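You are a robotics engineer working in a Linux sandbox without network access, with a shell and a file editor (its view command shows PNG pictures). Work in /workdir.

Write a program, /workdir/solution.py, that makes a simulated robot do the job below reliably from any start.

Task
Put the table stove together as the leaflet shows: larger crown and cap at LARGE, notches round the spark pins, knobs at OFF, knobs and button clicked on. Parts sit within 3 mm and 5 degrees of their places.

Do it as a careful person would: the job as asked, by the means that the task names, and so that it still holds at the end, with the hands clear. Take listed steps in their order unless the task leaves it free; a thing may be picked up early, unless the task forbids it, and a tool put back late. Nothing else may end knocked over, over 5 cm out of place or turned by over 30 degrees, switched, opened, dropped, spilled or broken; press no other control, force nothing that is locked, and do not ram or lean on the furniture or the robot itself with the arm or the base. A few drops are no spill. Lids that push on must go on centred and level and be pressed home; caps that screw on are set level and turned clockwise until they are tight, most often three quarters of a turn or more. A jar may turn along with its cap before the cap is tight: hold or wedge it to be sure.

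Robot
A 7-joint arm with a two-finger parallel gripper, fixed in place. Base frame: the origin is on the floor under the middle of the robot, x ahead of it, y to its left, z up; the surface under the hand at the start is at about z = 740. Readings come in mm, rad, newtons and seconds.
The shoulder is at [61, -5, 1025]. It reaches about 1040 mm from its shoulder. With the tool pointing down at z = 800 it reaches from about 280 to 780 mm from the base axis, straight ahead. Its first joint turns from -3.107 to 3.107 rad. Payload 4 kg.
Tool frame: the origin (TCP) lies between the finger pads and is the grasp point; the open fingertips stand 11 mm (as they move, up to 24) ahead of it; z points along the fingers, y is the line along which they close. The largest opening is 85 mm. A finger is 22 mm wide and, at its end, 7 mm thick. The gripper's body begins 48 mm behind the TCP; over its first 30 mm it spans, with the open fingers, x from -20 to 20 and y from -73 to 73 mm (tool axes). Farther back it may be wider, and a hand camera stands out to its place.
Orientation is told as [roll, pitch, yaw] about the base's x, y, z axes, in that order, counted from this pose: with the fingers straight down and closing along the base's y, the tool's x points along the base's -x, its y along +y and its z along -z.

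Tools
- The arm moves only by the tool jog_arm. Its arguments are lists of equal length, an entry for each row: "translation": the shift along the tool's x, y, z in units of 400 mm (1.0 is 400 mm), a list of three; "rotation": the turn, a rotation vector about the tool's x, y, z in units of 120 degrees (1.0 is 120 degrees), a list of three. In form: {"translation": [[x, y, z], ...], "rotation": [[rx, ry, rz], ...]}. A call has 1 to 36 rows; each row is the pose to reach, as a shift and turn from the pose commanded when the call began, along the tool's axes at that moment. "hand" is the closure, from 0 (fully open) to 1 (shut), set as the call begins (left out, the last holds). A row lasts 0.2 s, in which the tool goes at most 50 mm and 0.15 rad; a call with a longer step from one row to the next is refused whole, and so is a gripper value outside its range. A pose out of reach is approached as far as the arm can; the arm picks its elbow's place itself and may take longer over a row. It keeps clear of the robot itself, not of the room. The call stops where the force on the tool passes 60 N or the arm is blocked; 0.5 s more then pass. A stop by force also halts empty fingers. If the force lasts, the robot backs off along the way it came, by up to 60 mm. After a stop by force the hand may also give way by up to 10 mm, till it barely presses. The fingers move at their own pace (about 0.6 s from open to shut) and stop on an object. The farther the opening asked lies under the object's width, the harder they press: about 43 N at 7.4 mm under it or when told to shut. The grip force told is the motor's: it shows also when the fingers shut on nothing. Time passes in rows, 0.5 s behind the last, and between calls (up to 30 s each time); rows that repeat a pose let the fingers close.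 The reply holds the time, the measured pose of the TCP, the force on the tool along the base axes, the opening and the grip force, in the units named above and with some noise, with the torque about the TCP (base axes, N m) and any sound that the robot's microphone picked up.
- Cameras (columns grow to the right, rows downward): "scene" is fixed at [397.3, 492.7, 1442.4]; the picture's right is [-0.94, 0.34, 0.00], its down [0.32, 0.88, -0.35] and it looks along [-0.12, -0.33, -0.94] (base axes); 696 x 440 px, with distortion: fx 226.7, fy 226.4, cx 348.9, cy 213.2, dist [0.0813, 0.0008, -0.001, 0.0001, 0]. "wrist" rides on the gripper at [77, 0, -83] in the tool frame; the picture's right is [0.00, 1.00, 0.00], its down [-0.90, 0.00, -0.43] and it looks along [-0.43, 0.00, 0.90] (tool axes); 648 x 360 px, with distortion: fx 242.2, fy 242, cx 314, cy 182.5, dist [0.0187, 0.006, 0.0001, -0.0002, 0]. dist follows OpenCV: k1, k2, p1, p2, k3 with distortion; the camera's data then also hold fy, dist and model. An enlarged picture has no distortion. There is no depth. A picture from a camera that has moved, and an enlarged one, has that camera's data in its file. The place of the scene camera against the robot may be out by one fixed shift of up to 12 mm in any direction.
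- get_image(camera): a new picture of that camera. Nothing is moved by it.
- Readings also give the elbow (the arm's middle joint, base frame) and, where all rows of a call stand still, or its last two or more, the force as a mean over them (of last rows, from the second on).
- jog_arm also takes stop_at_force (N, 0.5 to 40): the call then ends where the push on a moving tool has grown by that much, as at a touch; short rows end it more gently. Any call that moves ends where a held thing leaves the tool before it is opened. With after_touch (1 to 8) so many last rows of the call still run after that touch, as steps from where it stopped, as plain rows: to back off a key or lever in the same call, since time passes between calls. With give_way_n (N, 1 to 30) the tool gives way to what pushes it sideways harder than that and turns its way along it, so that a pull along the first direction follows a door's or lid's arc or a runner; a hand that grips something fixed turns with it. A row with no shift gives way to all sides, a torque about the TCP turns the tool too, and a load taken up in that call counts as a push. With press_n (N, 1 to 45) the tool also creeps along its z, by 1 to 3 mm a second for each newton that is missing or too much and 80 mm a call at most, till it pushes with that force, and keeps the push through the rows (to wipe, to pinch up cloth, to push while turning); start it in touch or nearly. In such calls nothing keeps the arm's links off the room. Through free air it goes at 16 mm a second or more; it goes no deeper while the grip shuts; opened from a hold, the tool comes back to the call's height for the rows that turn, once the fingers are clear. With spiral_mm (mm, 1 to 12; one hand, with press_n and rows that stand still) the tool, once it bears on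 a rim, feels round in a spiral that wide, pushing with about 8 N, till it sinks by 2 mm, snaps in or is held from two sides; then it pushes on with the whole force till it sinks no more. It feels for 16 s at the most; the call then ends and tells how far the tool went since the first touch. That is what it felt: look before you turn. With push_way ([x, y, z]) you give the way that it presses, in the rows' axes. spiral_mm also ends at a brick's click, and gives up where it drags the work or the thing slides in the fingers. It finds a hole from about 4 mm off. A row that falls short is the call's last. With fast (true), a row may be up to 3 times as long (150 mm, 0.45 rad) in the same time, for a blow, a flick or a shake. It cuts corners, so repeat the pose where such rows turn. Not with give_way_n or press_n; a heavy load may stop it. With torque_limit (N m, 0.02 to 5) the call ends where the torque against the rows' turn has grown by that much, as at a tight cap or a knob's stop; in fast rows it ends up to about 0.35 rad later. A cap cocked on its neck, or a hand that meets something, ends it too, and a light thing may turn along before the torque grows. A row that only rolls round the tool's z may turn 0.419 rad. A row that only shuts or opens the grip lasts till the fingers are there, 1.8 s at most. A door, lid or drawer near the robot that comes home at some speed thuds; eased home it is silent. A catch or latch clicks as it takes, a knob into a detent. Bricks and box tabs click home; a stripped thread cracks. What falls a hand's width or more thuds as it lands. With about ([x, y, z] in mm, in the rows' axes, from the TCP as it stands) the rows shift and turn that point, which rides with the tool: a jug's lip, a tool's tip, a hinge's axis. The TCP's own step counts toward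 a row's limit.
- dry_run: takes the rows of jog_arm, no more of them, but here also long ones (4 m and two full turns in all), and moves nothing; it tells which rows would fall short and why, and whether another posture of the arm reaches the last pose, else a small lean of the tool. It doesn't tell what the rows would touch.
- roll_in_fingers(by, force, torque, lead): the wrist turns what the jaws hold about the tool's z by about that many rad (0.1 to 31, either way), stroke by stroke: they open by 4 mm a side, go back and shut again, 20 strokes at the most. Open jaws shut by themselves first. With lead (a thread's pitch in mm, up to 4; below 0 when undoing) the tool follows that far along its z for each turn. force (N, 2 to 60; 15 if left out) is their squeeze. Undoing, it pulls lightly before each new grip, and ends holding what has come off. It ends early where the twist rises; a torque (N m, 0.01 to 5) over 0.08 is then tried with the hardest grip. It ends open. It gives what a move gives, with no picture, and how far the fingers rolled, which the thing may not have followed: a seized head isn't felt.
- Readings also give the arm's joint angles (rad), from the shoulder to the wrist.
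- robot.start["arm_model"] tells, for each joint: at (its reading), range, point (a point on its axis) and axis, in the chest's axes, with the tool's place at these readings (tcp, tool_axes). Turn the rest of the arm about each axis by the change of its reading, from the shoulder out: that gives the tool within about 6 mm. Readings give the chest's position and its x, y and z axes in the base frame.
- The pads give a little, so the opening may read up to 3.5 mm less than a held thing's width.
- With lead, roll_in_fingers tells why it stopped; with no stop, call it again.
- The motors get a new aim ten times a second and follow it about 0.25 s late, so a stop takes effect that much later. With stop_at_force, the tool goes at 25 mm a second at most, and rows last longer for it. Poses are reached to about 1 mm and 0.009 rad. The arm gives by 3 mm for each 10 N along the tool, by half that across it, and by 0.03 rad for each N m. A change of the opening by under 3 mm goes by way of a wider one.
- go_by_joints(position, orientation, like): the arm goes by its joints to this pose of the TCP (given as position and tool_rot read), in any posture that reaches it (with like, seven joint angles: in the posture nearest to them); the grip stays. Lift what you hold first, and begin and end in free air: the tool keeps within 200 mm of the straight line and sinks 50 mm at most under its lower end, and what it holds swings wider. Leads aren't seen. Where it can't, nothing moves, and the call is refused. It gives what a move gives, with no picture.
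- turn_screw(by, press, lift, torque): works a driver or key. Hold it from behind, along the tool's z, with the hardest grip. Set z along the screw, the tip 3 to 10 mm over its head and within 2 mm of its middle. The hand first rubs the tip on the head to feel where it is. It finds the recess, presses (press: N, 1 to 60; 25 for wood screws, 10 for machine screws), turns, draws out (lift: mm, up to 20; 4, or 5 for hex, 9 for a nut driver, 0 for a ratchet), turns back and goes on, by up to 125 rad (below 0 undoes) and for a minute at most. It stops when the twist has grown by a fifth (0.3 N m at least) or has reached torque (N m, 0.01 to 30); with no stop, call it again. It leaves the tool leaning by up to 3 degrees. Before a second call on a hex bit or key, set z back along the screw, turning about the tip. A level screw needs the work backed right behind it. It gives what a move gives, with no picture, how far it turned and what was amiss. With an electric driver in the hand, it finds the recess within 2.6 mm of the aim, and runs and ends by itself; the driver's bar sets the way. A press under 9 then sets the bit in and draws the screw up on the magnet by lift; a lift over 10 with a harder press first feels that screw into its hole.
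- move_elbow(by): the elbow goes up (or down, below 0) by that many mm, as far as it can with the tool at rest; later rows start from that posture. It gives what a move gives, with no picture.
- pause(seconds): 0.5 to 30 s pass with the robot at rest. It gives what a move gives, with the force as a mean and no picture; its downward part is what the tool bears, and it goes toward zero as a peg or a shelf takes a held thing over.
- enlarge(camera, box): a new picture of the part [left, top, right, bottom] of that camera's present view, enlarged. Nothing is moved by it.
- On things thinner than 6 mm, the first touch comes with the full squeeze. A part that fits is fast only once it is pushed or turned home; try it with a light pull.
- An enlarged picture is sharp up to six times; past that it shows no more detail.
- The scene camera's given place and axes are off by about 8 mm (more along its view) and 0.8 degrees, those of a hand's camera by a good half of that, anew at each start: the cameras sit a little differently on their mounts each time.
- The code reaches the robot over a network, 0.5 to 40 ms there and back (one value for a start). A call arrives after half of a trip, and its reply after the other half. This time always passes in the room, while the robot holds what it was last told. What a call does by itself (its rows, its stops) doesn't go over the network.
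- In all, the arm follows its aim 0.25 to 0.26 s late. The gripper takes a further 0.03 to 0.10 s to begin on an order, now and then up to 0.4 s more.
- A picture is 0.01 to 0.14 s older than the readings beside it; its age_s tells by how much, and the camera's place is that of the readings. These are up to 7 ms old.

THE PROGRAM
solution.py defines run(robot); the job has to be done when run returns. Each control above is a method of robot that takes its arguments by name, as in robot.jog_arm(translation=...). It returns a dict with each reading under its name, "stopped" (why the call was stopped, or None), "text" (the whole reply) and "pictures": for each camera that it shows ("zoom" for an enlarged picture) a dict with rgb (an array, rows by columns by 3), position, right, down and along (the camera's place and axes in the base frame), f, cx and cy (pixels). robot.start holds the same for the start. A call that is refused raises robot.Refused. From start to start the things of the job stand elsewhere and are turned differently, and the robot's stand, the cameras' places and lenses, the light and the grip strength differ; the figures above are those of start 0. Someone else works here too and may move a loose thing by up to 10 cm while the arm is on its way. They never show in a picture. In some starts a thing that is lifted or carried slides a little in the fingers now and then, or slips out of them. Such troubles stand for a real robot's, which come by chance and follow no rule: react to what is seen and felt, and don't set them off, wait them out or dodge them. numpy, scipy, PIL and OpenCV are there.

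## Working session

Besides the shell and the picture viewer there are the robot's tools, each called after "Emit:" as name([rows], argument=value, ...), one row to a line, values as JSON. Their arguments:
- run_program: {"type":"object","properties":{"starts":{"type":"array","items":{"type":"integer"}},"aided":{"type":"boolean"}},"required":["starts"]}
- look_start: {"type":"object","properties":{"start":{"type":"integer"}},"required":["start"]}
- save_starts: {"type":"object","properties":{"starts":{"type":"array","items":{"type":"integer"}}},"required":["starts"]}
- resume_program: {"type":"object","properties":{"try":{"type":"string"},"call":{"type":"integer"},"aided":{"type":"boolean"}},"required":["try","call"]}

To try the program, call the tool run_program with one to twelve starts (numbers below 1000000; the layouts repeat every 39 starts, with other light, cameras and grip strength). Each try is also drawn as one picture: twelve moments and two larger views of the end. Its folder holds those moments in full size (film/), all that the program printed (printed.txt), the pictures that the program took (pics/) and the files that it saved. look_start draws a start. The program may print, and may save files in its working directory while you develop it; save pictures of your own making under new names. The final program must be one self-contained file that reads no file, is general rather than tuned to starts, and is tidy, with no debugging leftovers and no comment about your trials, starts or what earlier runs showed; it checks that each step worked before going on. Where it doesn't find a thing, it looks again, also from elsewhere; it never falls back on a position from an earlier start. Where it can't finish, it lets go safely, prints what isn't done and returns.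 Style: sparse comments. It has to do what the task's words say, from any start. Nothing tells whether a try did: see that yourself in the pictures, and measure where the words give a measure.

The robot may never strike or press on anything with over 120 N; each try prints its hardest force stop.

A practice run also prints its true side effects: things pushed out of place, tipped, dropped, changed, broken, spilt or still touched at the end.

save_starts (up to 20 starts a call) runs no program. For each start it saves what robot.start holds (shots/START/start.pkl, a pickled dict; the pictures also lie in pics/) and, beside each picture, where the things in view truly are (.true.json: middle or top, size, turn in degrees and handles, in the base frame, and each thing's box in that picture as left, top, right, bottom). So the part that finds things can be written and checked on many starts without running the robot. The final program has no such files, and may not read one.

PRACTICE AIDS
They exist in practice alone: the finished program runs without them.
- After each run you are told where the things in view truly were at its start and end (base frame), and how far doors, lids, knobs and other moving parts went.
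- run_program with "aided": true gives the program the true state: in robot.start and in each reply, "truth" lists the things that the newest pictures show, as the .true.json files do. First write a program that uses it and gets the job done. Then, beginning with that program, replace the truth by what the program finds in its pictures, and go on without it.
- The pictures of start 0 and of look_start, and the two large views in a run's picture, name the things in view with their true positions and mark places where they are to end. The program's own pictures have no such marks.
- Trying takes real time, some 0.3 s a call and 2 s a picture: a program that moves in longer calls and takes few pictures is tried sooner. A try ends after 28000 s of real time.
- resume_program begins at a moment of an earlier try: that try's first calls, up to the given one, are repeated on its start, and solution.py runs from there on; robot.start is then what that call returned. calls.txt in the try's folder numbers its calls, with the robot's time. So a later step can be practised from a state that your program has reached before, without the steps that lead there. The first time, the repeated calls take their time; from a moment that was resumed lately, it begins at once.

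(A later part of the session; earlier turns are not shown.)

```bash
cd /workdir; cat src/b_view.py src/c_stove.py
```

```text
# ---------------------------------------------------------------- pictures

# Weights of red, green and blue, and an offset, that make a thing of this colour stand out dark.
GREY, BLACK, RED = (0, 1, 0, 0), (1.4, 0, -0.4, 0), (-1, 1, 0, 140)


def finger_solids(opening):
    """Convex pieces of the two fingers in the tool frame."""
    y, z = opening / 2, fingertip(opening)
    pieces = [np.r_[box((-11, 11), (y, y + 7), (z, z - 38)), box((-8, 8), (y + 14,), (z - 5, z - 38))],
              np.r_[box((-11, 11), (y, y + 14), (z - 36,)), box((-20, 20), (y - 2, y + 32), (z - 42, z - 60))],
              np.r_[box((-20, 20), (y - 2, y + 32), (z - 58,)), box((-20, 20), (0, 73), (-60, -85))]]
    return [piece * [1, side, 1] for piece in pieces for side in (1, -1)]


class View:
    """A picture of the wrist camera, with the camera's pose corrected by its mounting error."""

    def __init__(self, picture, mount, tool, opening):
        self.rgb = np.ascontiguousarray(picture['rgb'])
        self.images = {}
        self.grey = self.image(GREY)
        u, _, v = np.linalg.svd(np.array([picture['right'], picture['down'], picture['along']], float).T)
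        self.given = shift(*picture['position'])
        self.given[:3, :3] = u @ v
        self.focal = np.array([picture['f'], picture.get('fy', picture['f'])])
        self.centre = np.array([picture['cx'], picture['cy']]) - 0.5
        self.distortion = picture.get('dist')
        self.size = np.array(self.grey.shape[::-1])
        self.tool, self.opening = tool, opening
        self.remount(mount)

    def image(self, colour):
        if colour not in self.images:
            mixed = np.maximum(self.rgb @ np.float32(colour[:3]) + colour[3], 0)
            self.images[colour] = cv2.GaussianBlur(mixed, (0, 0), 0.7)
        return self.images[colour]

    def gradient(self, colour, scale):
        """The direction of the brightness gradient over about a millimetre, fading where it is weak."""
        if (colour, scale) not in self.images:
            soft = cv2.GaussianBlur(np.log(self.image(colour) + 25), (0, 0), max(scale, 1))
            field = np.dstack(np.gradient(soft)[::-1]) * max(scale, 1)
            self.images[colour, scale] = field / np.sqrt((field ** 2).sum(2, keepdims=True) + 0.025 ** 2)
        return self.images[colour, scale]

    def remount(self, mount):
        self.camera = self.given @ step(mount)
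        self.eye = self.camera[:3, 3]
        self.clear = np.zeros(self.grey.shape, np.uint8)
        self.clear[2:-2, 2:-2] = 1
        for piece in finger_solids(self.opening):
            self.hide(carry(self.tool, piece + 0.7 * np.sign(piece - piece.mean(0))))

    def hide(self, solid):
        hull = cv2.convexHull(np.clip(self.project(solid), -2e4, 2e4).astype(np.int32))
        cv2.fillConvexPoly(self.clear, hull, 0)

    def project(self, points, camera=None):
        d = local(self.camera if camera is None else camera, points)
        xy = d[..., :2] / np.maximum(d[..., 2:], 1.0)
        if self.distortion is not None:
            k1, k2, p1, p2 = self.distortion[:4]
            x, y = xy[..., 0], xy[..., 1]
            r2 = np.minimum(x * x + y * y, 4.0)
            grow = 1 + k1 * r2 + k2 * r2 * r2 + 2 * p1 * y + 2 * p2 * x
            xy = np.stack([x * grow + p2 * r2, y * grow + p1 * r2], -1)
        return xy * self.focal + self.centre

    def scale(self, point):
        """Pixels for a millimetre at the point."""
        return self.focal[0] / max(local(self.camera, point)[2], 1.0)

    def covers(self, point, other, radius):
        """Whether the other point lies, in the picture, within that radius of the point."""
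        return length(self.project(point) - self.project(other)) < radius * self.scale(point)

    def pick(self, image, pixels):
        flat = np.clip(pixels, -9, 9e3).astype(np.float32).reshape(-1, pixels.shape[-2], 2)
        return cv2.remap(image, flat, None, cv2.INTER_LINEAR).reshape(pixels.shape[:-1] + image.shape[2:])

    def sees(self, pixels):
        return self.pick(self.clear, pixels) > 0

    def brightness(self, points):
        pixels = self.project(points)
        values = self.pick(self.grey, pixels)[self.sees(pixels)]
        return np.median(values) + 10 if len(values) else math.nan


class Plan:
    """A view redrawn as seen from straight above, true to scale at one height."""

    def __init__(self, view, middle, half, grain=1.5, colour=GREY):
        self.view, self.grain = view, grain
        ticks = np.arange(-half, half + grain / 2, grain)
        x, y = np.meshgrid(ticks, ticks)
        self.points = np.stack([x, y, 0 * x], -1) + middle
        pixels = view.project(self.points)
        blur = 0.4 * grain * view.scale(np.asarray(middle))
        self.grey = view.pick(cv2.GaussianBlur(view.image(colour), (0, 0), blur), pixels)
        self.clear = cv2.erode(view.sees(pixels).astype(np.uint8), np.ones((3, 3)))

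    def gradient(self):
        """The direction of the brightness gradient as a complex number, fading where it is weak."""
        soft = cv2.GaussianBlur(np.log(self.grey + 25), (0, 0), 1.0)
        field = (np.gradient(soft, axis=1) + 1j * np.gradient(soft, axis=0)) * self.clear
        return field / np.sqrt(np.abs(field) ** 2 + 0.04 ** 2)

    def match(self, field, points, directions):
        """For each place, how well the field agrees with the directions at the points around it."""
        cells = np.round(points[:, :2] / self.grain).astype(int)
        half = np.abs(cells).max()
        kernel = np.zeros((2 * half + 1, 2 * half + 1), complex)
        np.add.at(kernel, (cells[:, 1] + half, cells[:, 0] + half), directions / len(points))
        return sum(cv2.filter2D(part(field).astype(np.float32), -1, part(kernel).astype(np.float32),
                                borderType=cv2.BORDER_CONSTANT) for part in (np.real, np.imag) if part(kernel).any())

    def poses(self, scores, angles, least, count):
        """The best few places and turns, from a map of scores for each of the angles."""
        score, best = np.max(scores, 0), np.argmax(scores, 0)
        size = 2 * int(12 / self.grain) + 1
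        tops = np.argwhere((score >= cv2.dilate(score, np.ones((size, size)))) & (score > least))
        return [shift(*self.points[cell]) @ turn(z=angles[best[cell]])
                for cell in sorted(map(tuple, tops), key=lambda cell: -score[cell])[:count]]


class Shape:
    """What a thing looks like: convex solids that stand out dark, lines on it and a bore through it.

    A line is points, directions across it and a sign: 1 where it gets lighter along these
    directions, 0 where that depends on the light. A bore is a radius and a height.
    """

    def __init__(self, solids=(), lines=(), colour=GREY, bore=None):
        self.solids, self.lines, self.colour, self.bore = list(solids), list(lines), colour, bore
        self.corners = np.concatenate(self.solids + [line[0] for line in self.lines])

    def lines_from(self, eye):
        if not self.bore:
            return self.lines
        points, across, sign = ring_line(self.bore[0], 0, -1, 96)
        points[:, 2] = self.bore[1] * (((eye - points) * across).sum(1) > 0)
        return self.lines + [(points, across, sign)]

    def edges(self, view, pose):
        """Points on the edges in sight, their pixels, the directions across them and their signs."""
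        found = []
        hulls = []
        for solid in self.solids:
            pixels = view.project(carry(pose, solid))
            order = cv2.convexHull(pixels.astype(np.float32), returnPoints=False)[:, 0]
            corners, flat = solid[order], pixels[order]
            sides = np.roll(flat, -1, 0) - flat
            spans = np.maximum(np.linalg.norm(sides, axis=1), 1e-6)
            outward = sides[:, ::-1] * [1, -1] / spans[:, None]
            hulls.append((outward, (outward * flat).sum(1)))
            count = int(np.clip(spans.sum() / 3, 24, 400 / (1 + len(self.solids) // 3)))
            along = np.interp((np.arange(count) + 0.5) / count * spans.sum(),
                              np.r_[0, spans.cumsum()], np.arange(len(spans) + 1))
            i, t = along.astype(int), (along % 1)[:, None]
            found.append([corners[i] * (1 - t) + np.roll(corners, -1, 0)[i] * t, outward[i], np.ones(count)])
        for k, entry in enumerate(found if len(found) > 1 else ()):
            pixels = view.project(carry(pose, entry[0]))
            bare = np.all([(pixels @ outward.T - offset).max(1) > 1.5
                           for j, (outward, offset) in enumerate(hulls) if j != k], 0)
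            found[k] = [column[bare] for column in entry]
        for points, across, sign in self.lines_from(local(pose, view.eye)):
            tangent = np.cross([0, 0, 1], across)
            pixels = view.project(carry(pose, np.stack([points, points + 0.1 * tangent, points + 0.1 * across])))
            normal = (pixels[1] - pixels[0])[:, ::-1] * [1, -1]
            normal *= np.sign((normal * (pixels[2] - pixels[0])).sum(1))[:, None]
            normal /= np.maximum(np.linalg.norm(normal, axis=1), 1e-9)[:, None]
            found.append([points, normal, np.full(len(points), sign)])
        points, across, signs = (np.concatenate(column) for column in zip(*found))
        pixels = view.project(carry(pose, points))
        seen = view.sees(pixels + 2 * across) & view.sees(pixels - 2 * across)
        return points[seen], pixels[seen], across[seen], signs[seen], seen.mean()

    def aligned(self, view, pose, within):
        """The pose, shifted across the line of sight to where the edges best meet those of the view."""
        _, pixels, across, signs, _ = self.edges(view, pose)
        if not len(signs):
            return pose
        scale, ticks = view.scale(pose[:3, 3]), np.arange(-within, within + 1, 1.5)
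        shifts = box(ticks, ticks, (0,))
        field = view.pick(view.gradient(self.colour, round(scale, 0)), pixels + scale * shifts[:, None, :2])
        along = (field * across).sum(2)
        scores = np.where(signs == 0, np.abs(along), along * signs).mean(1)
        return shift(*view.camera[:3, :3] @ shifts[scores.argmax()]) @ pose


def ring_line(radius, z, sign, count=48, gap=0.0):
    points = circle(radius, z, count)
    points = points[np.abs(np.arctan2(points[:, 1], points[:, 0])) >= gap]
    return points, points * [1, 1, 0] / radius, sign


def straight_line(start, end, across, count):
    t = (np.arange(count)[:, None] + 0.5) / count
    return np.array(start) * (1 - t) + np.array(end) * t, np.tile(np.array(across, float), (count, 1)), 1


def edge_offsets(view, colour, pixels, across, signs, span):
    """How far the picture's edges lie from the pixels, and how distinct they are (0 to 1)."""
    stride = max(0.5, span / 10)
    offsets = np.arange(-round(span / stride) - 2, round(span / stride) + 3) * stride
    profile = view.pick(view.image(colour), pixels[:, None] + offsets[:, None] * across[:, None])
    slopes = (profile[:, 2:] - profile[:, :-2]) / (2 * stride)
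    slopes = np.where(signs[:, None] == 0, np.abs(slopes), slopes * signs[:, None])
    middle = slopes[:, 1:-1]
    crests = np.where((middle >= slopes[:, :-2]) & (middle >= slopes[:, 2:]), middle, 0)
    crests *= np.clip(110 / (profile[:, 2:-2] + 18), 1, 4)      # in the dark, a small step counts for more
    i = (crests * (1 - 0.5 * (offsets[2:-2] / offsets[-2]) ** 2)).argmax(1)
    k = np.arange(len(i))
    before, best, after = slopes[k, i], slopes[k, i + 1], slopes[k, i + 2]
    fine = np.clip(0.5 * (before - after) / np.minimum(before - 2 * best + after, -1e-6), -0.5, 0.5)
    return offsets[i + 2] + fine * stride, np.clip((crests[k, i] - 1.5) / 4, 0, 1)


class Fit:
    """The pose at which a shape's edges lie on those in the views.

    slack tells how far the pose may be from the guess, as shifts and turns in the axes, a frame on
    the shape. Dark outlines look a little larger or smaller than they are, by swell pixels. Each
    view but the last may be out by some tenths of a millimetre.
    """

    def __init__(self, shape, guess, views, slack, search=4.0, swell=None, axes=np.eye(4)):
        def placed(state):
            return guess @ axes @ step(state) @ np.linalg.inv(axes)

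        spreads = np.r_[slack, 0.4 * (swell is None), [0.3, 0.3] * (len(views) - 1), 0, 0]
        weights = np.maximum(spreads, 1e-5) ** -2
        prior = np.zeros(len(spreads))
        prior[6] = swell or 0.0
        state, nudges = prior.copy(), np.diag([0.01] * 3 + [1e-4] * 3)
        self.scores, self.sight = [0.0], 0.0
        for reach in (1.0, 1.0, 0.6, 0.35, 0.2, 0.0, 0.0):
            pose, rows, sights = placed(state), [], []
            for k, view in enumerate(views):
                points, pixels, across, signs, sight = shape.edges(view, pose)
                if len(points) < 8:
                    continue
                scale, drift = view.scale(pose[:3, 3]), slice(7 + 2 * k, 9 + 2 * k)
                span = max(reach * search * scale, 1.5, 0.5 * scale)
                offsets, distinct = edge_offsets(view, shape.colour, pixels + scale * state[drift], across, signs, span)
                moved = view.project(np.stack([carry(placed(state[:6] + nudge), points) for nudge in nudges]))
                jacobian = np.zeros((len(points), len(state)))
                jacobian[:, :6] = ((moved - pixels) * across).sum(2).T / nudges.diagonal()
                jacobian[:, 6], jacobian[:, drift] = signs, scale * across
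                rows.append((jacobian, offsets - state[6] * signs, distinct, span))
                sights.append(sight)
            if not rows:
                break
            change = np.zeros(len(state))
            for narrow in (1.2, 0.8, 0.55, 0.55):
                normal, pull, self.scores = np.diag(weights), weights * (prior - state), []
                for jacobian, offsets, distinct, span in rows:
                    miss = offsets - jacobian @ change
                    trust = distinct * np.clip(1 - (miss / (narrow * span)) ** 2, 0, 1) ** 2
                    trust *= min(1.0, 60 / len(trust)) / (0.25 * span) ** 2
                    normal += jacobian.T @ (jacobian * trust[:, None])
                    pull += jacobian.T @ (offsets * trust)
                    self.scores.append(np.mean(distinct * (np.abs(miss) < 0.45 * span)))
                change = np.linalg.solve(normal, pull)
            state += change
            self.sight = max(sights)
        self.pose, self.swell, self.change = placed(state), state[6], state[:6]
        self.score = float(np.mean(self.scores))


def plainest(fits, margin=0.08):
    """The first of the fits that is about as good as the best."""
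    best = max(fit.score for fit in fits)
    return next(fit for fit in fits if fit.score >= best - margin)


class Eye:
    """The wrist camera."""
    RAY = 0.17      # the line of sight that is used, off the tool's z: clear of the fingers

    def __init__(self, arm):
        self.arm = arm
        self.mount = np.zeros(6)
        picture = arm.robot.get_image(camera='wrist')['pictures']['wrist']
        self.wide = View(picture, self.mount, arm.pose, arm.opening)
        self.in_tool = np.linalg.inv(arm.pose) @ self.wide.given

    def picture(self, points=None, margin=10.0):
        """A new picture, enlarged around the points if there are any."""
        if points is None:
            picture = self.arm.robot.get_image(camera='wrist')['pictures']['wrist']
        else:
            camera = self.arm.pose @ self.in_tool @ step(self.mount)
            pixels = self.wide.project(points, camera)
            border = margin * self.wide.focal[0] / length(points.mean(0) - camera[:3, 3])
            size = np.clip(np.ptp(pixels, axis=0) + 2 * border, self.wide.size / 6, self.wide.size)
            corner = np.clip((pixels.min(0) + pixels.max(0) - size) / 2, 0, self.wide.size - size)
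            frame = [int(value) for value in np.r_[corner, corner + size]]
            picture = self.arm.robot.enlarge(camera='wrist', box=frame)['pictures']['zoom']
        given = View(picture, self.mount, self.arm.pose, self.arm.opening).given
        return View(picture, self.mount, given @ np.linalg.inv(self.in_tool), self.arm.opening)

    def viewpoints(self, target, distance, facing=None, slant=0.0):
        """Tool poses in reach that show the target, as nearly at this slant as can be."""
        facing = azimuth(target) if facing is None else facing
        for extra in sorted(np.arange(-0.8, 0.81, 0.08), key=abs):
            tool = turn(z=facing) @ DOWN @ turn(y=self.RAY + slant + extra)
            ray = np.array([-math.sin(self.RAY), 0, math.cos(self.RAY)])
            tool[:3, 3] = target - carry(tool, CAMERA + distance * ray)
            if reachable(tool, bend=0.42):
                yield tool


# ---------------------------------------------------------------- the stove

STOVE_HEIGHT = 54.6
FOOT_RINGS = box((-191, -29, 29, 191), (-61, 101), (0,))
RING = Shape([np.r_[circle(9.5, 0), circle(9.5, 4)]])
BURNER_X, BURNER_Y, CONTROL_Y = 110.0, 20.0, -107.0


def ring_places(view, middle):
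    """Where the view shows something like the black rings for the supports' feet."""
    plan = Plan(view, middle + [0, 0, 2], 520)
    outer, inner = circle(10, 0), circle(5.5, 0)
    outward = np.exp(1j * np.arctan2(outer[:, 1], outer[:, 0]))
    field = plan.gradient()
    score = np.minimum(plan.match(field, outer, outward), plan.match(field, inner, -outward))
    return np.array([pose[:3, 3] - [0, 0, 2] for pose in plan.poses([score], [0], 0.45, 24)]).reshape(-1, 3)


def stove_from_rings(places):
    """The stove's pose that explains most places, at least five, and these places by their rings."""
    best, most = (None, []), 4.0
    for a, b in itertools.permutations(places, 2):
        for i, j in itertools.combinations(FOOT_RINGS, 2):
            scale = length(b - a) / length(j - i)
            if length(j - i) < 100 or abs(scale - 1) > 0.08:
                continue
            facing = math.atan2(*(b - a)[1::-1]) - math.atan2(*(j - i)[1::-1])
            pose = shift(*(a + b) / 2) @ turn(z=facing) @ shift(*-scale * (i + j) / 2)
            misses = np.linalg.norm(carry(pose, scale * FOOT_RINGS)[:, None] - places, axis=2)
            count = np.sum((misses.min(1) < 8) * (1 - misses.min(1) / 100))
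            if count > most and pose[:2, 1] @ (pose[:2, 3] - SHOULDER[:2]) > 0:
                pairs = [(ring, places[row.argmin()]) for ring, row in zip(FOOT_RINGS, misses) if row.min() < 8]
                best, most = (pose, pairs), count
    return best


def ring_sightings(view, pairs):
    """For each ring that shows near its place: the view, its middle on the stove and its pixel."""
    fits = [(ring, Fit(RING, shift(*place), [view], [4, 4, 0, 0, 0, 0], 3.5)) for ring, place in pairs]
    return [(view, ring + [0, 0, 2], view.project(carry(fit.pose, [0, 0, 2])))
            for ring, fit in fits if fit.score > 0.85 and fit.sight > 0.95]


def calibrate(views, stove):
    """The camera's mounting error and the stove's pose from the rings in the views, or None."""
    def placed(x):
        return stove @ shift(*x[6:9]) @ turn(z=x[9])

    def misses(x):
        mount, pose = step(x), placed(x)
        return np.concatenate([view.project(carry(pose, point), view.given @ mount) - pixel
                               for view, point, pixel in sightings])

    x = np.zeros(10)
    matches = [stove_from_rings(ring_places(view, stove[:3, 3]))[1] for view in views]
    for _ in range(2):
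        sightings = [entry for view, pairs in zip(views, matches) for entry in ring_sightings(view, pairs)]
        if len(sightings) < 18:
            return None
        x = least_squares(misses, x, loss='soft_l1', f_scale=0.3, x_scale=[1] * 3 + [0.003] * 3 + [1] * 3 + [0.003]).x
        for view in views:
            view.remount(x[:6])
        matches = [list(zip(FOOT_RINGS, carry(placed(x), FOOT_RINGS)))] * len(views)
    return (x[:6], placed(x)) if np.median(np.abs(misses(x))) < 0.3 else None


def large_side(views, stove):
    """The side of the stove, -1 or 1, on which the burner has the wider bore."""
    def fit(side, radius):
        burner = stove @ shift(side * BURNER_X, BURNER_Y)
        return Fit(Shape(lines=[ring_line(radius, 16, 0)]), burner, views, [0.3, 0.3, 0, 0, 0, 0], 1.0).score
    return max((-1, 1), key=lambda side: fit(side, 15.5) + fit(-side, 11.5))
```

```bash
cd /workdir; cat src/d_parts.py
```

```text
# ---------------------------------------------------------------- the parts

def lathe(*profile, count=72):
    return np.concatenate([circle(radius, z, count) for radius, z in profile])


def quarters(points):
    return [carry(turn(z=k * math.pi / 2), points) for k in range(4)]


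def polar(radii, degrees, z):
    return np.array([[r * math.cos(a), r * math.sin(a), z] for r in radii for a in np.radians(degrees)])


def joined(lines):
    return tuple(np.concatenate([line[k] for line in lines]) for k in (0, 1)) + (lines[0][2],)


def turned_line(line, angle):
    return carry(turn(z=angle), line[0]), carry(turn(z=angle), line[1]), line[2]


class Part:
    """A part at a pose: one that was seen there, or the seat where one belongs."""

    def __init__(self, kind, pose, score=0.0, views=()):
        self.kind, self.pose, self.score, self.views = kind, pose, score, list(views)

    @property
    def place(self):
        return self.pose[:3, 3]

    @property
    def middle(self):
        return carry(self.pose, [0, 0, self.kind.height / 2])

    def apart(self, pose):
        return length((self.pose - pose)[:2, 3])

    def corners(self):
        return carry(self.pose, self.kind.shape.corners)


class Hold:
    """A way to grip a part: the tool in the part's frame, with the fingertips' middle at a point.

    Where the fingers cannot follow the part into its seat, they let go of it that short of it.
    """

    def __init__(self, width, point, facing=0.0, tilt=0.0, roll=0.0, cost=0.0, short=0.0):
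        self.width, self.cost, self.short = width, cost + 12 * abs(tilt), short
        self.axes = shift(*point) @ turn(z=facing)
        self.tool = self.axes @ DOWN @ turn(y=tilt) @ turn(x=roll) @ shift(z=-fingertip(width))


def holds_across(width, low, facings, tilts, lowest=1.5, cost=0.0):
    """Holds through a part's axis, with the tips that low and their corners no lower than lowest."""
    return [Hold(width, (0, 0, max(low, lowest + 11 * abs(math.sin(tilt)))), facing, tilt, cost=cost)
            for facing in facings for tilt in tilts]


ALL_ROUND = np.radians(np.arange(0, 360, 10))
LEANS = [(0, 0, 0), *circle(0.33, 0, 6), *circle(0.72, 0, 10)]
TILTS = (0.0, 0.15, -0.15, 0.3, -0.3, 0.45, -0.45, 0.6, -0.6, 0.75)


class Kind:
    """A kind of part. Its outlines find it from afar, its shape measures it from near."""
    period = 0.0            # the turn after which it looks the same; 0 if round
    contrast = 1.6          # how much lighter than its dark points its light points are at least
    plain = 0.45            # the least score of a fit in its seat
    grain = 1.5
    clicks = False
    covered = False         # whether another part goes on top of it
    perch = 0.0             # how high over the tray it is kept
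    sway = 0.01             # how far it may roll between the fingers
    swing = 0.08            # how far it may swing between them, where its looks can tell

    def faces(self):
        """What shows best of it in its seat."""
        return [self.shape]

    def turns(self):
        return np.arange(0, 6.28, self.period) if self.period else ALL_ROUND

    def blocks(self, pose):
        return [Block(pose, self.radius, self.height)]

    def tone(self, view, pose):
        return view.brightness(carry(pose, self.light)) / view.brightness(carry(pose, self.dark))

    def turned_as_seen(self, view, pose):
        return pose

    def guesses(self, view, middle, half, count):
        """Poses near the middle, at its height, where the view shows something like an outline."""
        level = self.outlines[0][0][0, 2]
        plan = Plan(view, middle + [0, 0, level], half, self.grain, self.shape.colour)
        field = plan.gradient()

        def match(points, across, sign):
            directions = across[:, 0] + 1j * across[:, 1]
            if sign:
                return plan.match(field, points, directions * sign)
            return plan.match(field ** 2 / (np.abs(field) + 1e-6), points, directions ** 2)

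        angles = np.arange(0, self.period, 0.06) if 0 < self.period < math.pi else [0.0]
        return [raised(pose, -level) for outline in self.outlines
                for pose in plan.poses([match(*turned_line(outline, angle)) for angle in angles], angles, 0.25, count)]

    def hints(self, view, middle, half):
        """The places at the middle's height in a wide view that are worth a closer look."""
        fits = [self.recognise([view], guess) for guess in self.guesses(view, middle + [0, 0, self.perch], half, 5)]
        return [Part(self, fit.pose, fit.score) for fit in fits if fit.score > 0.55 and fit.sight > 0.7]

    def stray_hints(self, view, middle, half):
        """The same for a part that may lean, or lie on the stove or on other parts."""
        fits = [Fit(self.rough, guess, [view], [4, 4, 6, 0.15, 0.15, 0.06])
                for level in (0, 15, 30, 52, 64, 76) for guess in self.guesses(view, middle + [0, 0, level], half, 3)]
        return [Part(self, fit.pose, fit.score) for fit in fits if fit.score > 0.35 and fit.sight > 0.6]

    def refine(self, views, guess):
        """The fit of the shape close to the guess, with its score 0 if it looks wrong."""
        fit = Fit(self.shape, self.turned_as_seen(views[0], guess), views, [1, 1, 2, 0.05, 0.05, 0.05], 1.5)
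        if fit.sight < 0.5 or not self.tone(views[0], fit.pose) >= self.contrast:
            fit.score = 0.0
        return fit

    def recognise(self, views, guess):
        fit = Fit(self.rough, guess, views, [4, 4, 1.5, 0.03, 0.03, 0.06])
        return self.refine(views, fit.pose) if fit.score > 0.3 else fit

    def recognise_stray(self, views, guess):
        """Tries the guess as it is, and leaning every way, and higher and lower in the line of sight."""
        middle = carry(guess, [0, 0, self.height / 2])
        ray = views[0].eye - middle
        fits = [self.refine(views, guess)]
        for axis, higher in itertools.product(LEANS, (0, -14, 14)):
            pose = shift(*middle + ray * higher / ray[2]) @ turn(z=heading(guess)) @ turn(*axis)
            pose = self.rough.aligned(views[0], pose @ shift(z=-self.height / 2), 15)
            for search in np.clip(self.radius / np.array([14, 28]), 2, 6):
                pose = Fit(self.rough, pose, views, [search, search, 8, 0.15, 0.15, 0.1], search).pose
            fits.append(self.refine(views, pose))
        return plainest(fits, 0.03)


class Pan(Kind):
    name, radius, height, sway, plain, covered = 'drip pan', 57.0, 14.0, 0.1, 0.35, True
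    shape = rough = Shape([lathe((54.6, 0.4), (56.8, 13.5))], colour=BLACK, bore=(28.7, 3.0))
    outlines = [ring_line(56.9, 13, 1, 96)]
    dark, light = lathe((37, 2), (46, 2), count=12), lathe((8, 0), (18, 0), count=8)
    holds = [Hold(5, (0, 52.9 * side, 6 + 6 * abs(tilt)), 0, tilt, -0.19 * side)
             for side in (1, -1) for tilt in TILTS[:7]]

    def blocks(self, pose):
        return [Block(pose, 57, 13.7, wall=6), Block(pose, 54, 3)]


class Crown(Kind):
    period, height, contrast, covered = 2 * math.pi, 20.0, 1.15, True
    SLOTS = np.arange(30, 331, 15)

    def __init__(self, size, radius):
        self.name, self.radius = f'{size} crown', radius
        sides = [straight_line((radius - 3.3, 0.75 * s, 20), (radius - 0.5, 0.75 * s, 20), (0, s, 0), 3) for s in (1, -1)]
        slots = sides + [straight_line((radius - 4, -0.3, 20), (radius - 4, 0.3, 20), (-1, 0, 0), 1)]
        recess = ring_line(17, 20, 1, 24)
        self.outlines = [joined([ring_line(radius, 20, sign, 64), (recess[0], -recess[1])]) for sign in (-1, 0)]
        self.rough = Shape(lines=[ring_line(radius, 20, 0, 64), ring_line(16, 20, 0, 32)])
        self.shape = Shape(lines=[joined([turned_line(line, a) for a in np.radians(self.SLOTS) for line in slots]),
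                                  ring_line(radius, 20, 0, 72, gap=0.3), ring_line(16.5, 20, 0, 36)])
        self.dark, self.light = polar([radius - 2], self.SLOTS, 20), polar([radius - 2], self.SLOTS + 7.5, 20)
        facings = [facing for facing in ALL_ROUND if abs(math.cos(facing)) > 0.6]
        self.holds = (holds_across(2 * radius - 1.5, 9.5, facings, TILTS, 3)
                      + holds_across(2 * radius - 1.5, 13.5, facings, TILTS[:3], 12, cost=6))

    def hints(self, view, middle, half):
        fits = [Fit(self.rough, guess, [view], [4, 4, 1.5, 0.03, 0.03, 0], 4) for guess in self.guesses(view, middle, half, 3)]
        return [Part(self, fit.pose, 0.8 * fit.score) for fit in fits if fit.score > 0.6 and fit.sight > 0.7]

    def turned_as_seen(self, view, pose):
        pixels = view.project(carry(pose, polar(self.radius - np.arange(1.2, 3.3), np.arange(360), 20)))
        ring = np.log(view.pick(view.grey, pixels).reshape(-1, 360).mean(0) + 10)
        slot = np.minimum(np.roll(ring, 6), np.roll(ring, -6)) - ring
        slot = np.clip(slot, 0, np.percentile(slot, 85))
        votes = sum(np.roll(slot, -angle) for angle in self.SLOTS)
        return pose @ turn(z=math.radians(np.argmax(votes + np.roll(votes, 1) + np.roll(votes, -1))))


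class Cap(Kind):
    height, plain = 11.2, 0.25
    SPIGOT = Shape(lines=[ring_line(14, 0, 0)])

    def __init__(self, size, radius):
        self.name, self.radius = f'{size} cap', radius
        self.shape = self.rough = Shape([lathe((radius, 4.5), (radius, 10.2), (radius - 1, 11.2))], colour=BLACK)
        self.outlines = [ring_line(radius, 9, sign, 64) for sign in (1, 0)]
        self.dark, self.light = lathe((8, 11), (20, 11), count=12), circle(radius + 9, 8, 24)
        self.holds = holds_across(2 * radius - 0.6, 4.5, [0], TILTS[:7], 2.5)

    def faces(self):
        return [Shape(lines=[ring_line(self.radius - 1, self.height, 0, 72)]), self.shape]

    def turned_as_seen(self, view, pose):
        """Upside down, its outline is the same, but the spigot shows."""
        flipped = pose @ shift(z=15.7) @ turn(x=math.pi)
        spigot = Fit(self.SPIGOT, flipped, [view], [0.5, 0.5, 0, 0, 0, 0], 2)
        return flipped if pose[2, 2] > 0 and spigot.score > 0.4 else pose

    def tone(self, view, pose):
        """Over a black drip pan, it is compared with the plate around that."""
        plate = view.brightness(carry(pose, circle(70, -15, 24)))
        return np.fmax(super().tone(view, pose), plate / view.brightness(carry(pose, self.dark)))


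class Support(Kind):
    name, radius, height, period, grain, sway = 'pan support', 120.0, 46.1, math.pi / 2, 2.5, 0.03
    shape = rough = Shape(quarters(box((77.3, 84.7), (-84, 84), (14.6, 23.1)))
                          + quarters(box((37.5, 84.5), (-2.7, 2.7), (38.8, 46.1)))
                          + quarters(box((77.3, 84.5), (-2.7, 2.7), (23.1, 38.8)))
                          + quarters(lathe((4.7, 0), (4.7, 15), count=12) + [81, 81, 0]), colour=BLACK)
    outlines = [joined([turned_line(straight_line((81 + 5 * s, -75, 19), (81 + 5 * s, 75, 19), (s, 0, 0), 30), a)
                        for s in (1, -1) for a in np.arange(4) * math.pi / 2])]
    dark = np.concatenate(quarters(box((81,), (-60, -30, 30, 60), (19,))))
    light = np.concatenate(quarters(box((64, 98), (-45, 45), (19,))))
    holds = [Hold(48, (0, 61 * side, 31.5), 0, tilt, cost=20 * abs(tilt), short=5 + 9 * abs(tilt))
             for side in (1, -1) for tilt in TILTS[:9]]

    def blocks(self, pose):
        return [Block(pose, 85.5, 23.1, 4, 8.5)] + [Block(pose @ turn(z=angle) @ shift(61), (23.5, 3), 46.1)
                                                    for angle in self.turns()]


class Bezel(Kind):
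    name, radius, height, contrast, perch, covered = 'knob bezel', 20.3, 4.8, 0.0, 7.0, True
    outlines = [joined([ring_line(20.25, 4.8, 0, 72), ring_line(7.3, 4.8, 0, 32)])]
    shape = rough = Shape(lines=[ring_line(20.25, 4.8, 0, 96), ring_line(7.55, 4.8, 0, 36)])
    dark = light = circle(14, 4.8, 8)
    holds = ([Hold(40.5, (0, 0, -0.4), 0, tilt, short=1 + 11 * abs(tilt)) for tilt in TILTS[:3]]
             + holds_across(40.5, 0.4, [0], TILTS[:3], 0.4, cost=10))


class Knob(Kind):
    name, radius, height, period, clicks = 'knob', 16.5, 25.0, 2 * math.pi, True
    rough = Shape([lathe((16.5, 0), (16.5, 13.4), (15.5, 14.4))], colour=BLACK)
    FIN = np.r_[box((-15.1, 15.1), (-3, 3), (14, 23.2)), box((-14, 14), (-4.2, 4.2), (14, 23.5)),
                box((-13.7, 13.7), (-3, 3), (25,))]
    POINTER = joined([straight_line((3.6, 1.35 * s, 25.2), (14, 1.35 * s, 25.2), (0, -s, 0), 20) for s in (1, -1)]
                     + [straight_line((x, -1, 25.2), (x, 1, 25.2), (s, 0, 0), 4) for x, s in ((2.95, 1), (14.6, -1))])
    shape = Shape(rough.solids + [FIN], [POINTER], BLACK)
    outlines = [ring_line(16.5, 12, 1, 48)]
    dark, light = polar([10], range(60, 301, 30), 14), polar(range(5, 14, 2), [0], 25)
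    holds = (holds_across(8.5, 15.5, [0, math.pi], TILTS[:5], 15.3)
             + holds_across(32.2, 5, ALL_ROUND, TILTS, 3, cost=15))

    def faces(self):
        return [Shape(lines=[self.POINTER])]

    def guesses(self, view, middle, half, count):
        """Also the poses that put the pointer on a white stroke with black beside and behind it."""
        plan = Plan(view, middle + [0, 0, self.height], half, self.grain)
        tones, angles = np.log(plan.grey + 15), np.arange(24) * math.pi / 12
        strokes = [box(range(5, 14, 2), (y,), (0,)) for y in (0, 4, -4)] + [box(range(-12, 0, 2), (-2, 2), (0,))]
        scores = []
        for angle in angles:
            white, *black = (plan.match(tones, carry(turn(z=angle), points), np.ones(len(points))) for points in strokes)
            scores.append((white - np.max(black, 0)) * plan.clear)
        marks = [raised(pose, -self.height) for pose in plan.poses(scores, angles, 0.35, count)]
        return super().guesses(view, middle, half, count) + marks

    def turned_as_seen(self, view, pose):
        def tones(degrees):
            points = polar(range(5, 14, 2), np.arange(0, 360, 2) + degrees, 25)
            return view.pick(view.grey, view.project(carry(pose, points))).reshape(-1, 180)
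        mark = np.median(tones(0) - np.maximum(tones(25), tones(-25)), 0)
        return pose @ turn(z=math.radians(2 * np.argmax(sum(np.roll(mark, k) for k in range(-3, 4)))))


class Button(Kind):
    name, radius, height, contrast, clicks, swing = 'spark button', 9.0, 13.6, 1.9, True, 0.0
    shape = rough = Shape([lathe((9, 0), (9, 12.3), (7.7, 13.6))], colour=RED)
    outlines = [ring_line(9, 10, 1, 32)]
    holds = holds_across(18, 3, [0], TILTS) + [Hold(18, (x, 0, 3 + 9 * abs(tilt)), 0, tilt, cost=5)
                                               for x in (-5, 5) for tilt in TILTS[:7]]

    def turned_as_seen(self, view, pose):
        """Upside down, its outline is the same, but the socket shows."""
        def redness(radius):
            return np.median(view.pick(view.rgb, view.project(carry(pose, circle(radius, self.height, 16))))[:, 0]) + 10.0

        flipped = pose @ shift(z=self.height) @ turn(x=math.pi)
        return flipped if pose[2, 2] > 0 and redness(1.8) < 0.7 * redness(6.3) else pose

    def tone(self, view, pose):
        colours = view.pick(view.rgb, view.project(carry(pose, lathe((4, 13.6), (8.2, 12), count=12)))) + 10.0
        return np.percentile(colours[:, 0] / colours[:, 1:].max(1), 70)


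PAN, SUPPORT, BEZEL, KNOB, BUTTON = Pan(), Support(), Bezel(), Knob(), Button()
CROWNS = {'large': Crown('large', 29.0), 'small': Crown('small', 25.0)}
CAPS = {'large': Cap('large', 30.0), 'small': Cap('small', 26.0)}
KINDS = [PAN, *CROWNS.values(), *CAPS.values(), SUPPORT, BEZEL, KNOB, BUTTON]
```

```bash
cd /workdir; cat src/e_world.py src/f_job.py
```

```text
# ---------------------------------------------------------------- the table and what stands on it

TRAY_FLOOR, TRAY_RIM = 3.7, 11.0
TRAY_EDGE = joined([straight_line((150 * s, -150, 9), (150 * s, 150, 9), (s, 0, 0), 12) for s in (1, -1)]
                   + [straight_line((-125, 175 * s, 9), (125, 175 * s, 9), (0, s, 0), 12) for s in (1, -1)])
LEAFLET_EDGE = joined([straight_line((210 * s, -96, 0), (210 * s, y, z), (s, 0, 0), 10)
                       for s in (1, -1) for y, z in ((38, 265), (50, 0))]
                      + [straight_line((-210, -96, 0), (210, -96, 0), (0, -1, 0), 16)])


def find_sheet(views, frame, edge, around, within):
    """The pose of a pale tray or leaflet, by its edge against the wood. Searches x, y and turn."""
    points, outward, _ = edge
    colours = [cv2.GaussianBlur(np.log(view.rgb + np.float32(12)), (0, 0), 0.8) for view in views]
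    best, within = np.array(around, float), np.array(within, float)
    for pace, band in ((7.0, 8.0), (2.0, 3.5), (0.7, 2.0)):
        paces = np.array([pace, pace, pace / 250])
        ticks = [b + np.arange(-w, w + 1e-6, p) for b, w, p in zip(best, within, paces)]
        places = box(ticks[0], ticks[1], [0])
        scores = np.zeros((len(ticks[2]), len(places)))
        for row, angle in zip(scores, ticks[2]):
            sides = carry(turn(z=angle), np.stack([points + band * outward, points - band * outward]))
            for view, colour in zip(views, colours):
                pixels = view.project(carry(frame, sides[:, None] + places[:, None]))
                brown = view.pick(colour[..., 0] - colour[..., 2], pixels)
                row += (np.clip(brown[0] - brown[1], -0.4, 0.4) * view.sees(pixels).all(0)).sum(1)
        k, i = np.unravel_index(scores.argmax(), scores.shape)
        best, within = np.r_[places[i, :2], ticks[2][k]], 1.5 * paces
    return frame @ shift(*best[:2]) @ turn(z=best[2]) if scores.max() > 4 else None


def seats_on(stove, side):
    """The seats in the leaflet's order; side is that of the large burner."""
    pairs = (('large', side), ('small', -side))

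    def at(x, y, z, facing=0.0):
        return stove @ shift(x, y, z) @ turn(z=facing)

    seats = [Part(PAN, at(x * BURNER_X, BURNER_Y, 0)) for _, x in pairs]
    seats += [Part(CROWNS[size], at(x * BURNER_X, BURNER_Y, 8.3, -math.pi / 2)) for size, x in pairs]
    seats += [Part(CAPS[size], at(x * BURNER_X, BURNER_Y, 24)) for size, x in pairs]
    seats += [Part(SUPPORT, at(x * BURNER_X, BURNER_Y, 0)) for _, x in pairs]
    seats += [Part(BEZEL, at(x * BURNER_X, CONTROL_Y, 0)) for _, x in pairs]
    seats += [Part(KNOB, at(x * BURNER_X, CONTROL_Y, 5, math.pi / 2)) for _, x in pairs]
    return seats + [Part(BUTTON, at(0, CONTROL_Y, 3))]


class Move:
    """A part's way to a goal, where it may be turned by one of the turns.

    Planning fills in the hold, the opening around it, and the tool where the part lies and where it goes.
    """

    def __init__(self, part, goal, turns):
        self.part, self.goal, self.turns = part, goal, turns
        self.cost, self.hold, self.opening, self.source, self.target = math.inf, None, None, None, None


class World:
    """What is known to stand where, and how the hand gets on among it."""

    def __init__(self, stove, side):
        self.stove, self.table = stove, raised(stove, -STOVE_HEIGHT)
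        self.seats = seats_on(stove, side)
        self.trays, self.leaflet = [], self.table @ shift(0, 320)
        self.loose, self.leads, self.filled = [], [], []
        self.perches, self.snags = [], []       # where bezels were kept; tool poses at which a finger met something

    def free_seats(self, kind=None):
        return [seat for seat in self.seats if kind in (None, seat.kind) and seat not in self.filled]

    def known(self, kind):
        return [part for part in self.loose if part.kind is kind]

    def misses(self, kind):
        return len(self.known(kind)) < len(self.free_seats(kind))

    def seat_of(self, part):
        """The free seat in which the part lies true, if any."""
        for seat in self.free_seats(part.kind):
            miss = difference(seat.pose, part.pose)
            turned = part.kind.period and abs(wrap(miss[5], part.kind.period)) > 0.05
            if length(miss[:2]) < 2 and abs(miss[2]) < 2.2 and lean(part.pose) < 0.06 and not turned:
                return seat
        return None

    def on_table(self, place):
        x, y, _ = np.abs(local(self.stove, place) + [0, 10, 0])
        return x > 220 or y > 130

    def floor(self, place):
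        """The height of the stove's plate, the tray or the table under the place."""
        if not self.on_table(place):
            return self.stove[2, 3]
        on_tray = any(np.all(np.abs(local(tray, place)[:2]) < (150, 175)) for tray in self.trays)
        return self.table[2, 3] + TRAY_FLOOR * on_tray

    def astray(self, part):
        """Whether the part leans, or lies on the stove or on another thing."""
        height = part.place[2] - self.floor(part.place) - part.kind.perch
        return not self.on_table(part.place) or height > 5 or lean(part.pose) > 0.12

    def update(self, seen):
        """Takes in the parts of one view. A new one stands for an unseen one of its kind nearby."""
        for part in seen:
            if part not in self.loose:
                same = [old for old in self.known(part.kind) if old not in seen]
                stale = min(same, key=lambda old: old.apart(part.pose), default=None)
                if stale and stale.apart(part.pose) < 130:
                    self.loose.remove(stale)
                self.loose.append(part)
                if part.kind.perch and abs(part.place[2] - self.table[2, 3] - TRAY_FLOOR - part.kind.perch) < 3:
                    self.perches.append(shift(*part.place) @ turn(z=heading(self.stove)))

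    def forget(self, part):
        self.loose = [other for other in self.loose if other is not part]
        self.leads = [lead for lead in self.leads if lead.kind is not part.kind or lead.apart(part.pose) > 10]

    def blocks(self, without=None):
        stove = self.stove
        blocks = [Block(self.table, 2000, 0, 0), Block(stove @ shift(0, -10), (221, 131), 0, 2),
                  Block(stove @ shift(145, 120), (8, 22), -10), Block(shift(*SHOULDER), 70, 100)]
        blocks += [Block(stove @ shift(x, CONTROL_Y), 4, 16.5) for x in (-BURNER_X, 0, BURNER_X)]
        for x in (-BURNER_X, BURNER_X):
            burner = stove @ shift(x, BURNER_Y)
            blocks += [Block(burner, 28, 4), Block(burner, 19, 16), Block(burner @ shift(0, -24), 2.5, 26)]
        for tray in self.trays:
            blocks += [Block(tray, (151, 176), TRAY_RIM, 16, 7), Block(tray, (150, 175), TRAY_FLOOR, 16)]
        blocks += [Block(perch, (12, 20), 0, 0) for perch in self.perches]
        blocks += [Block(self.leaflet @ shift(0, y / 2), (216, 102 - y / 2), min(2 * y + 34, 270), 0)
                   for y in range(0, 134, 17)]
        return blocks + [block for part in self.loose + self.filled if part is not without
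                         for block in part.kind.blocks(part.pose)]

    def gaps(self, tools, points, without=None):
        """For each pose, the gaps between its points and each obstacle nearby."""
        tools = np.asarray(tools)
        points = points @ tools[:, :3, :3].transpose(0, 2, 1) + tools[:, None, :3, 3]
        middle = tools[:, :3, 3].mean(0)
        reach = np.linalg.norm(points[..., :2] - middle[:2], axis=2).max() + 30
        return np.array([block.gap(points).min(1) for block in self.blocks(without)
                         if block.gap(middle * [1, 1, 0]) < reach]).T

    def best_tool(self, pose, turns, hold, opening, without=None):
        """The cost and the pose of the tool that best holds a part there, turned by one of the turns."""
        tools = [pose @ turn(z=angle) @ hold.tool for angle in turns]
        tools = [tool for tool in tools if tool[2, 2] < -0.5 and reachable(tool) and reachable(raised(tool, 50))]
        if not tools:
            return math.inf, None
        gaps = self.gaps(tools, hand_points(hold.width, opening), without)
        costs = np.where(gaps < 0.5, math.inf, np.maximum(0, 10 - gaps) ** 2 / 4).sum(1)
        costs += [abs(posture(tool)[6]) + 12 * (1 + tool[2, 2]) + 40 * max(0, 0.35 - wrist_bend(tool)) for tool in tools]
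        for snag in self.snags:
            costs += [30 * (length((tool - snag)[:3, 3]) < 20 and abs(tool[:3, 1] @ snag[:3, 1]) > 0.8) for tool in tools]
        return costs.min(), tools[costs.argmin()]

    def plan(self, part, goal, turns):
        """The best move of the part to the goal, or None."""
        move = Move(part, goal, turns)
        for hold in sorted(part.kind.holds, key=lambda hold: hold.cost):
            for spare, extra in ((12, 0), (7, 6)):
                cost, opening = hold.cost + extra, hold.width + spare
                if cost < move.cost:
                    here, source = self.best_tool(part.pose, part.kind.turns(), hold, opening, part)
                    if cost + here < move.cost:
                        release = goal if self.on_table(goal[:3, 3]) else raised(goal, hold.short)
                        there, target = self.best_tool(release, turns, hold, opening, part)
                        if cost + here + there < move.cost:
                            move.cost, move.hold, move.opening = cost + here + there, hold, opening
                            move.source, move.target = source, target
        return move if move.hold else None

    def free_spot(self, part):
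        """A level place on a tray, well within reach, with the most room around it."""
        spots = [tray @ shift(x, y, TRAY_FLOOR) for tray in self.trays
                 for x in range(-120, 121, 15) for y in range(-150, 151, 15)]
        spots = [spot for spot in spots if 330 < length((spot[:3, 3] - SHOULDER)[:2]) < 640]
        if not spots:
            return None
        places = np.array([spot[:3, 3] for spot in spots])
        room = np.min([block.gap(places + [0, 0, -1]) for block in self.blocks(part)
                       if block.pose[2, 3] + block.top > places[0, 2] + 1], 0)
        return spots[room.argmax()] if room.max() > 0.75 * part.kind.radius + 10 else None


# ---------------------------------------------------------------- finding things

TABLE_HEIGHT = 740.0
CRUISE = 66.0           # height over the stove's plate that clears everything on it
SURE, LIKELY = 0.58, 0.4    # scores of a fit in an enlarged picture


class Scout:
    """Moves about over the table and keeps the world up to date."""
    STOVE_VIEWS = ((0, 40, 0, 0.1), (-130, 20, 1.57, 0), (-100, 20, 1.57, 0.6), (-110, 50, 0, -0.3),
                   (110, 50, 0, 0.45), (100, 20, -1.57, 0.6), (130, 20, -1.57, 0))
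    TABLE_VIEWS = ((420, 130), (400, -120), (0, -170), (-400, -120), (-420, 130))

    def __init__(self, arm):
        self.arm, self.eye = arm, Eye(arm)
        self.world = None

    def find_stove(self):
        """Finds the stove, calibrates the camera on it and returns the views."""
        for distance, bearing in itertools.product((380, 460), (0.45, 0.0, 0.9, -0.5)):
            middle = SHOULDER * [1, 1, 0] + carry(turn(z=bearing), [470, 0, TABLE_HEIGHT + STOVE_HEIGHT])
            self.arm.settle(next(self.eye.viewpoints(middle, distance)))
            stove = stove_from_rings(ring_places(self.eye.picture(), middle))[0]
            if stove is None:
                continue
            views = []
            for x, y, facing, slant in self.STOVE_VIEWS:
                for tool in self.eye.viewpoints(carry(stove, [x, y, 0]), 280, heading(stove) + math.pi / 2 + facing, slant):
                    self.arm.sweep([tool])
                    views.append(self.eye.picture())
                    break
            found = calibrate(views, stove)
            if found:
                self.eye.mount, stove = found
                self.world = World(stove, large_side(views, stove))
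                return views
        raise Stuck('the stove was not found')

    def get_bearings(self):
        stove_views, views = self.find_stove(), []
        world = self.world
        for x, y in self.TABLE_VIEWS:
            self.look_at(carry(world.table, [x, y, 0]), 350)
            views.append(self.eye.picture())
            self.scan(views[-1])
        trays = [find_sheet(views, world.table, TRAY_EDGE, (x, 0, 0), (63, 84, 0.112)) for x in (-400, 400)]
        world.trays = [tray for tray in trays if tray is not None]
        leaflet = find_sheet(stove_views + views, world.table, LEAFLET_EDGE, (0, 320, 0), (140, 98, 0.196))
        if leaflet is not None:
            world.leaflet = leaflet

    def travel(self, goal, cargo=None):
        """Goes to the goal over everything, and round the front of the leaflet if need be."""
        stove = self.world.stove
        points = hand_points(self.arm.opening, self.arm.opening)
        if cargo is not None:
            points = np.r_[points, cargo]

        def aloft(tool):
            return raised(tool, max(0, stove[2, 3] + CRUISE - carry(tool, points)[:, 2].min()))

        def in_front(tool):
            return shift(*-stove[:3, 1] * max(0, local(stove, tool[:3, 3])[1] - 20)) @ tool

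        up, down = aloft(self.arm.aim), aloft(goal)
        rows = [row for row in self.arm.route([up, down]) if row[2, 3] > min(up[2, 3], down[2, 3]) - 1]
        detour = [in_front(up), in_front(down)] if self.world.gaps(rows, points).min() < 15 else []
        self.arm.sweep([up, *detour, down, goal])

    def untwist(self):
        """Brings the empty arm back into its usual posture, high over the stove."""
        arm = self.arm
        home = next(self.eye.viewpoints(carry(self.world.stove, [0, -40, 0]), 380))
        arm.line(within_reach(raised(arm.aim, max(0, home[2, 3] - arm.aim[2, 3]))))
        arm.follow(arm.route([home]))
        arm.settle(home)

    def look_at(self, target, distance, slant=0.0, aside=0.0):
        if self.arm.twisted():
            self.untwist()
        hand = hand_points(self.arm.opening, self.arm.opening)
        for extra, more in itertools.product((0, 60), (0, 0.6, -0.6, 1.2, -1.2)):
            for tool in self.eye.viewpoints(target, distance + extra, azimuth(target) + aside + more, slant):
                if self.world.gaps([tool], hand).min() > 25:
                    self.travel(tool)
                    return
        raise Trouble('there is no room to look')

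    def examine(self, part):
        """What an enlarged picture shows of this kind at the part's place."""
        views = [self.eye.picture(part.corners())]
        fit = part.kind.recognise(views, part.pose)
        return Part(part.kind, fit.pose, fit.score, views)

    def study(self, part):
        """The stray part that pictures from three sides show near this one, or None."""
        kind, views = part.kind, []
        for slant, aside in ((0, 0), (-0.45, 1.1), (-0.45, -1.1)):
            self.look_at(part.place, 200 + kind.radius, slant, aside)
            views.append(self.eye.picture(part.corners(), 25))
        fit = kind.recognise_stray(views, part.pose)
        return Part(kind, fit.pose, fit.score, views) if fit.score > kind.plain + 0.15 else None

    def scan(self, view):
        """Takes in the parts that the view shows lying level on the table."""
        world = self.world
        middle = np.r_[view.eye[:2], world.table[2, 3] + 2.5]
        hints = [hint for kind in KINDS if world.free_seats(kind) for hint in kind.hints(view, middle, 300)
                 if world.on_table(hint.place)]
        seen = []
        for hint in sorted(hints, key=lambda hint: -hint.score):
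            known = [part for part in world.known(hint.kind) if part.apart(hint.pose) < 8]
            if known:
                seen += known
            elif not any(part.apart(hint.pose) < 0.6 * part.kind.radius for part in seen if part.kind is not SUPPORT):
                found = self.examine(hint)
                if found.score > SURE:
                    seen.append(found)
                elif found.score > LIKELY:
                    world.leads.append(found)
        world.update(seen)

    def find_stray(self, kind, view, place):
        """Takes in and returns a part of this kind near the place, however it lies."""
        world = self.world
        hints = [seat for seat in world.free_seats(kind) if length((seat.place - place)[:2]) < 150]
        hints += sorted(kind.stray_hints(view, np.r_[place[:2], world.table[2, 3] + 3], 220), key=lambda hint: -hint.score)
        done, leads = [part for part in world.loose + world.filled if part.kind is kind], []
        for hint in hints:
            if (len(leads) < 5 and hint.place[2] > world.floor(hint.place) - 12
                    and not any(view.covers(part.middle, hint.middle, 0.4 * kind.radius) for part in done)):
                done.append(hint)
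                fit = kind.recognise_stray([self.eye.picture(hint.corners(), 25)], hint.pose)
                leads.append(Part(kind, fit.pose, fit.score))
        for lead in sorted(leads, key=lambda lead: -lead.score):
            found = self.study(lead) if lead.score > kind.plain else None
            if found and all(part.apart(found.pose) > 5 for part in world.loose + world.filled if part.kind is kind):
                world.loose.append(found)
                return found
        return None

    def search(self, kind, place, aside=0.0):
        """Takes in what lies around the place; if one of this kind is still missing, returns any stray one."""
        self.look_at(np.r_[place[:2], self.world.floor(place)], 310, aside=aside)
        view = self.eye.picture()
        self.scan(view)
        return self.find_stray(kind, view, place) if self.world.misses(kind) else None

    def sight(self, part):
        """The part as a fresh, close look shows it, or None if it is no longer there."""
        world = self.world
        if world.astray(part):
            found = self.study(part)
        else:
            self.look_at(part.place, 200 + part.kind.radius)
            found = self.examine(part)
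            if found.score < SURE:
                found = self.study(found) if found.score > LIKELY else None
        world.forget(part)
        if found:
            world.loose.append(found)
        return found

    def locate(self, seat):
        """A loose part for the seat, just seen. One that lies astray may be in the way, and comes first."""
        world, kind = self.world, seat.kind
        places = [seat.place] + [carry(world.table, [x, y, 0]) for x, y in self.TABLE_VIEWS + ((-110, 20), (110, 20))]
        searches = itertools.product((0.0, 0.8, -0.8), places)
        for _ in range(3 * len(places)):
            parts = world.known(kind) or [lead for lead in world.leads if lead.kind is kind]
            if parts:
                part = min(parts, key=lambda part: (not world.astray(part), part.apart(seat.pose)))
                found = self.sight(part) or self.search(kind, part.place)
                world.forget(part)
            else:
                aside, place = next(searches)
                found = self.search(kind, place, aside)
            if found:
                return found
        raise Stuck(f'no {kind.name} was found')
```

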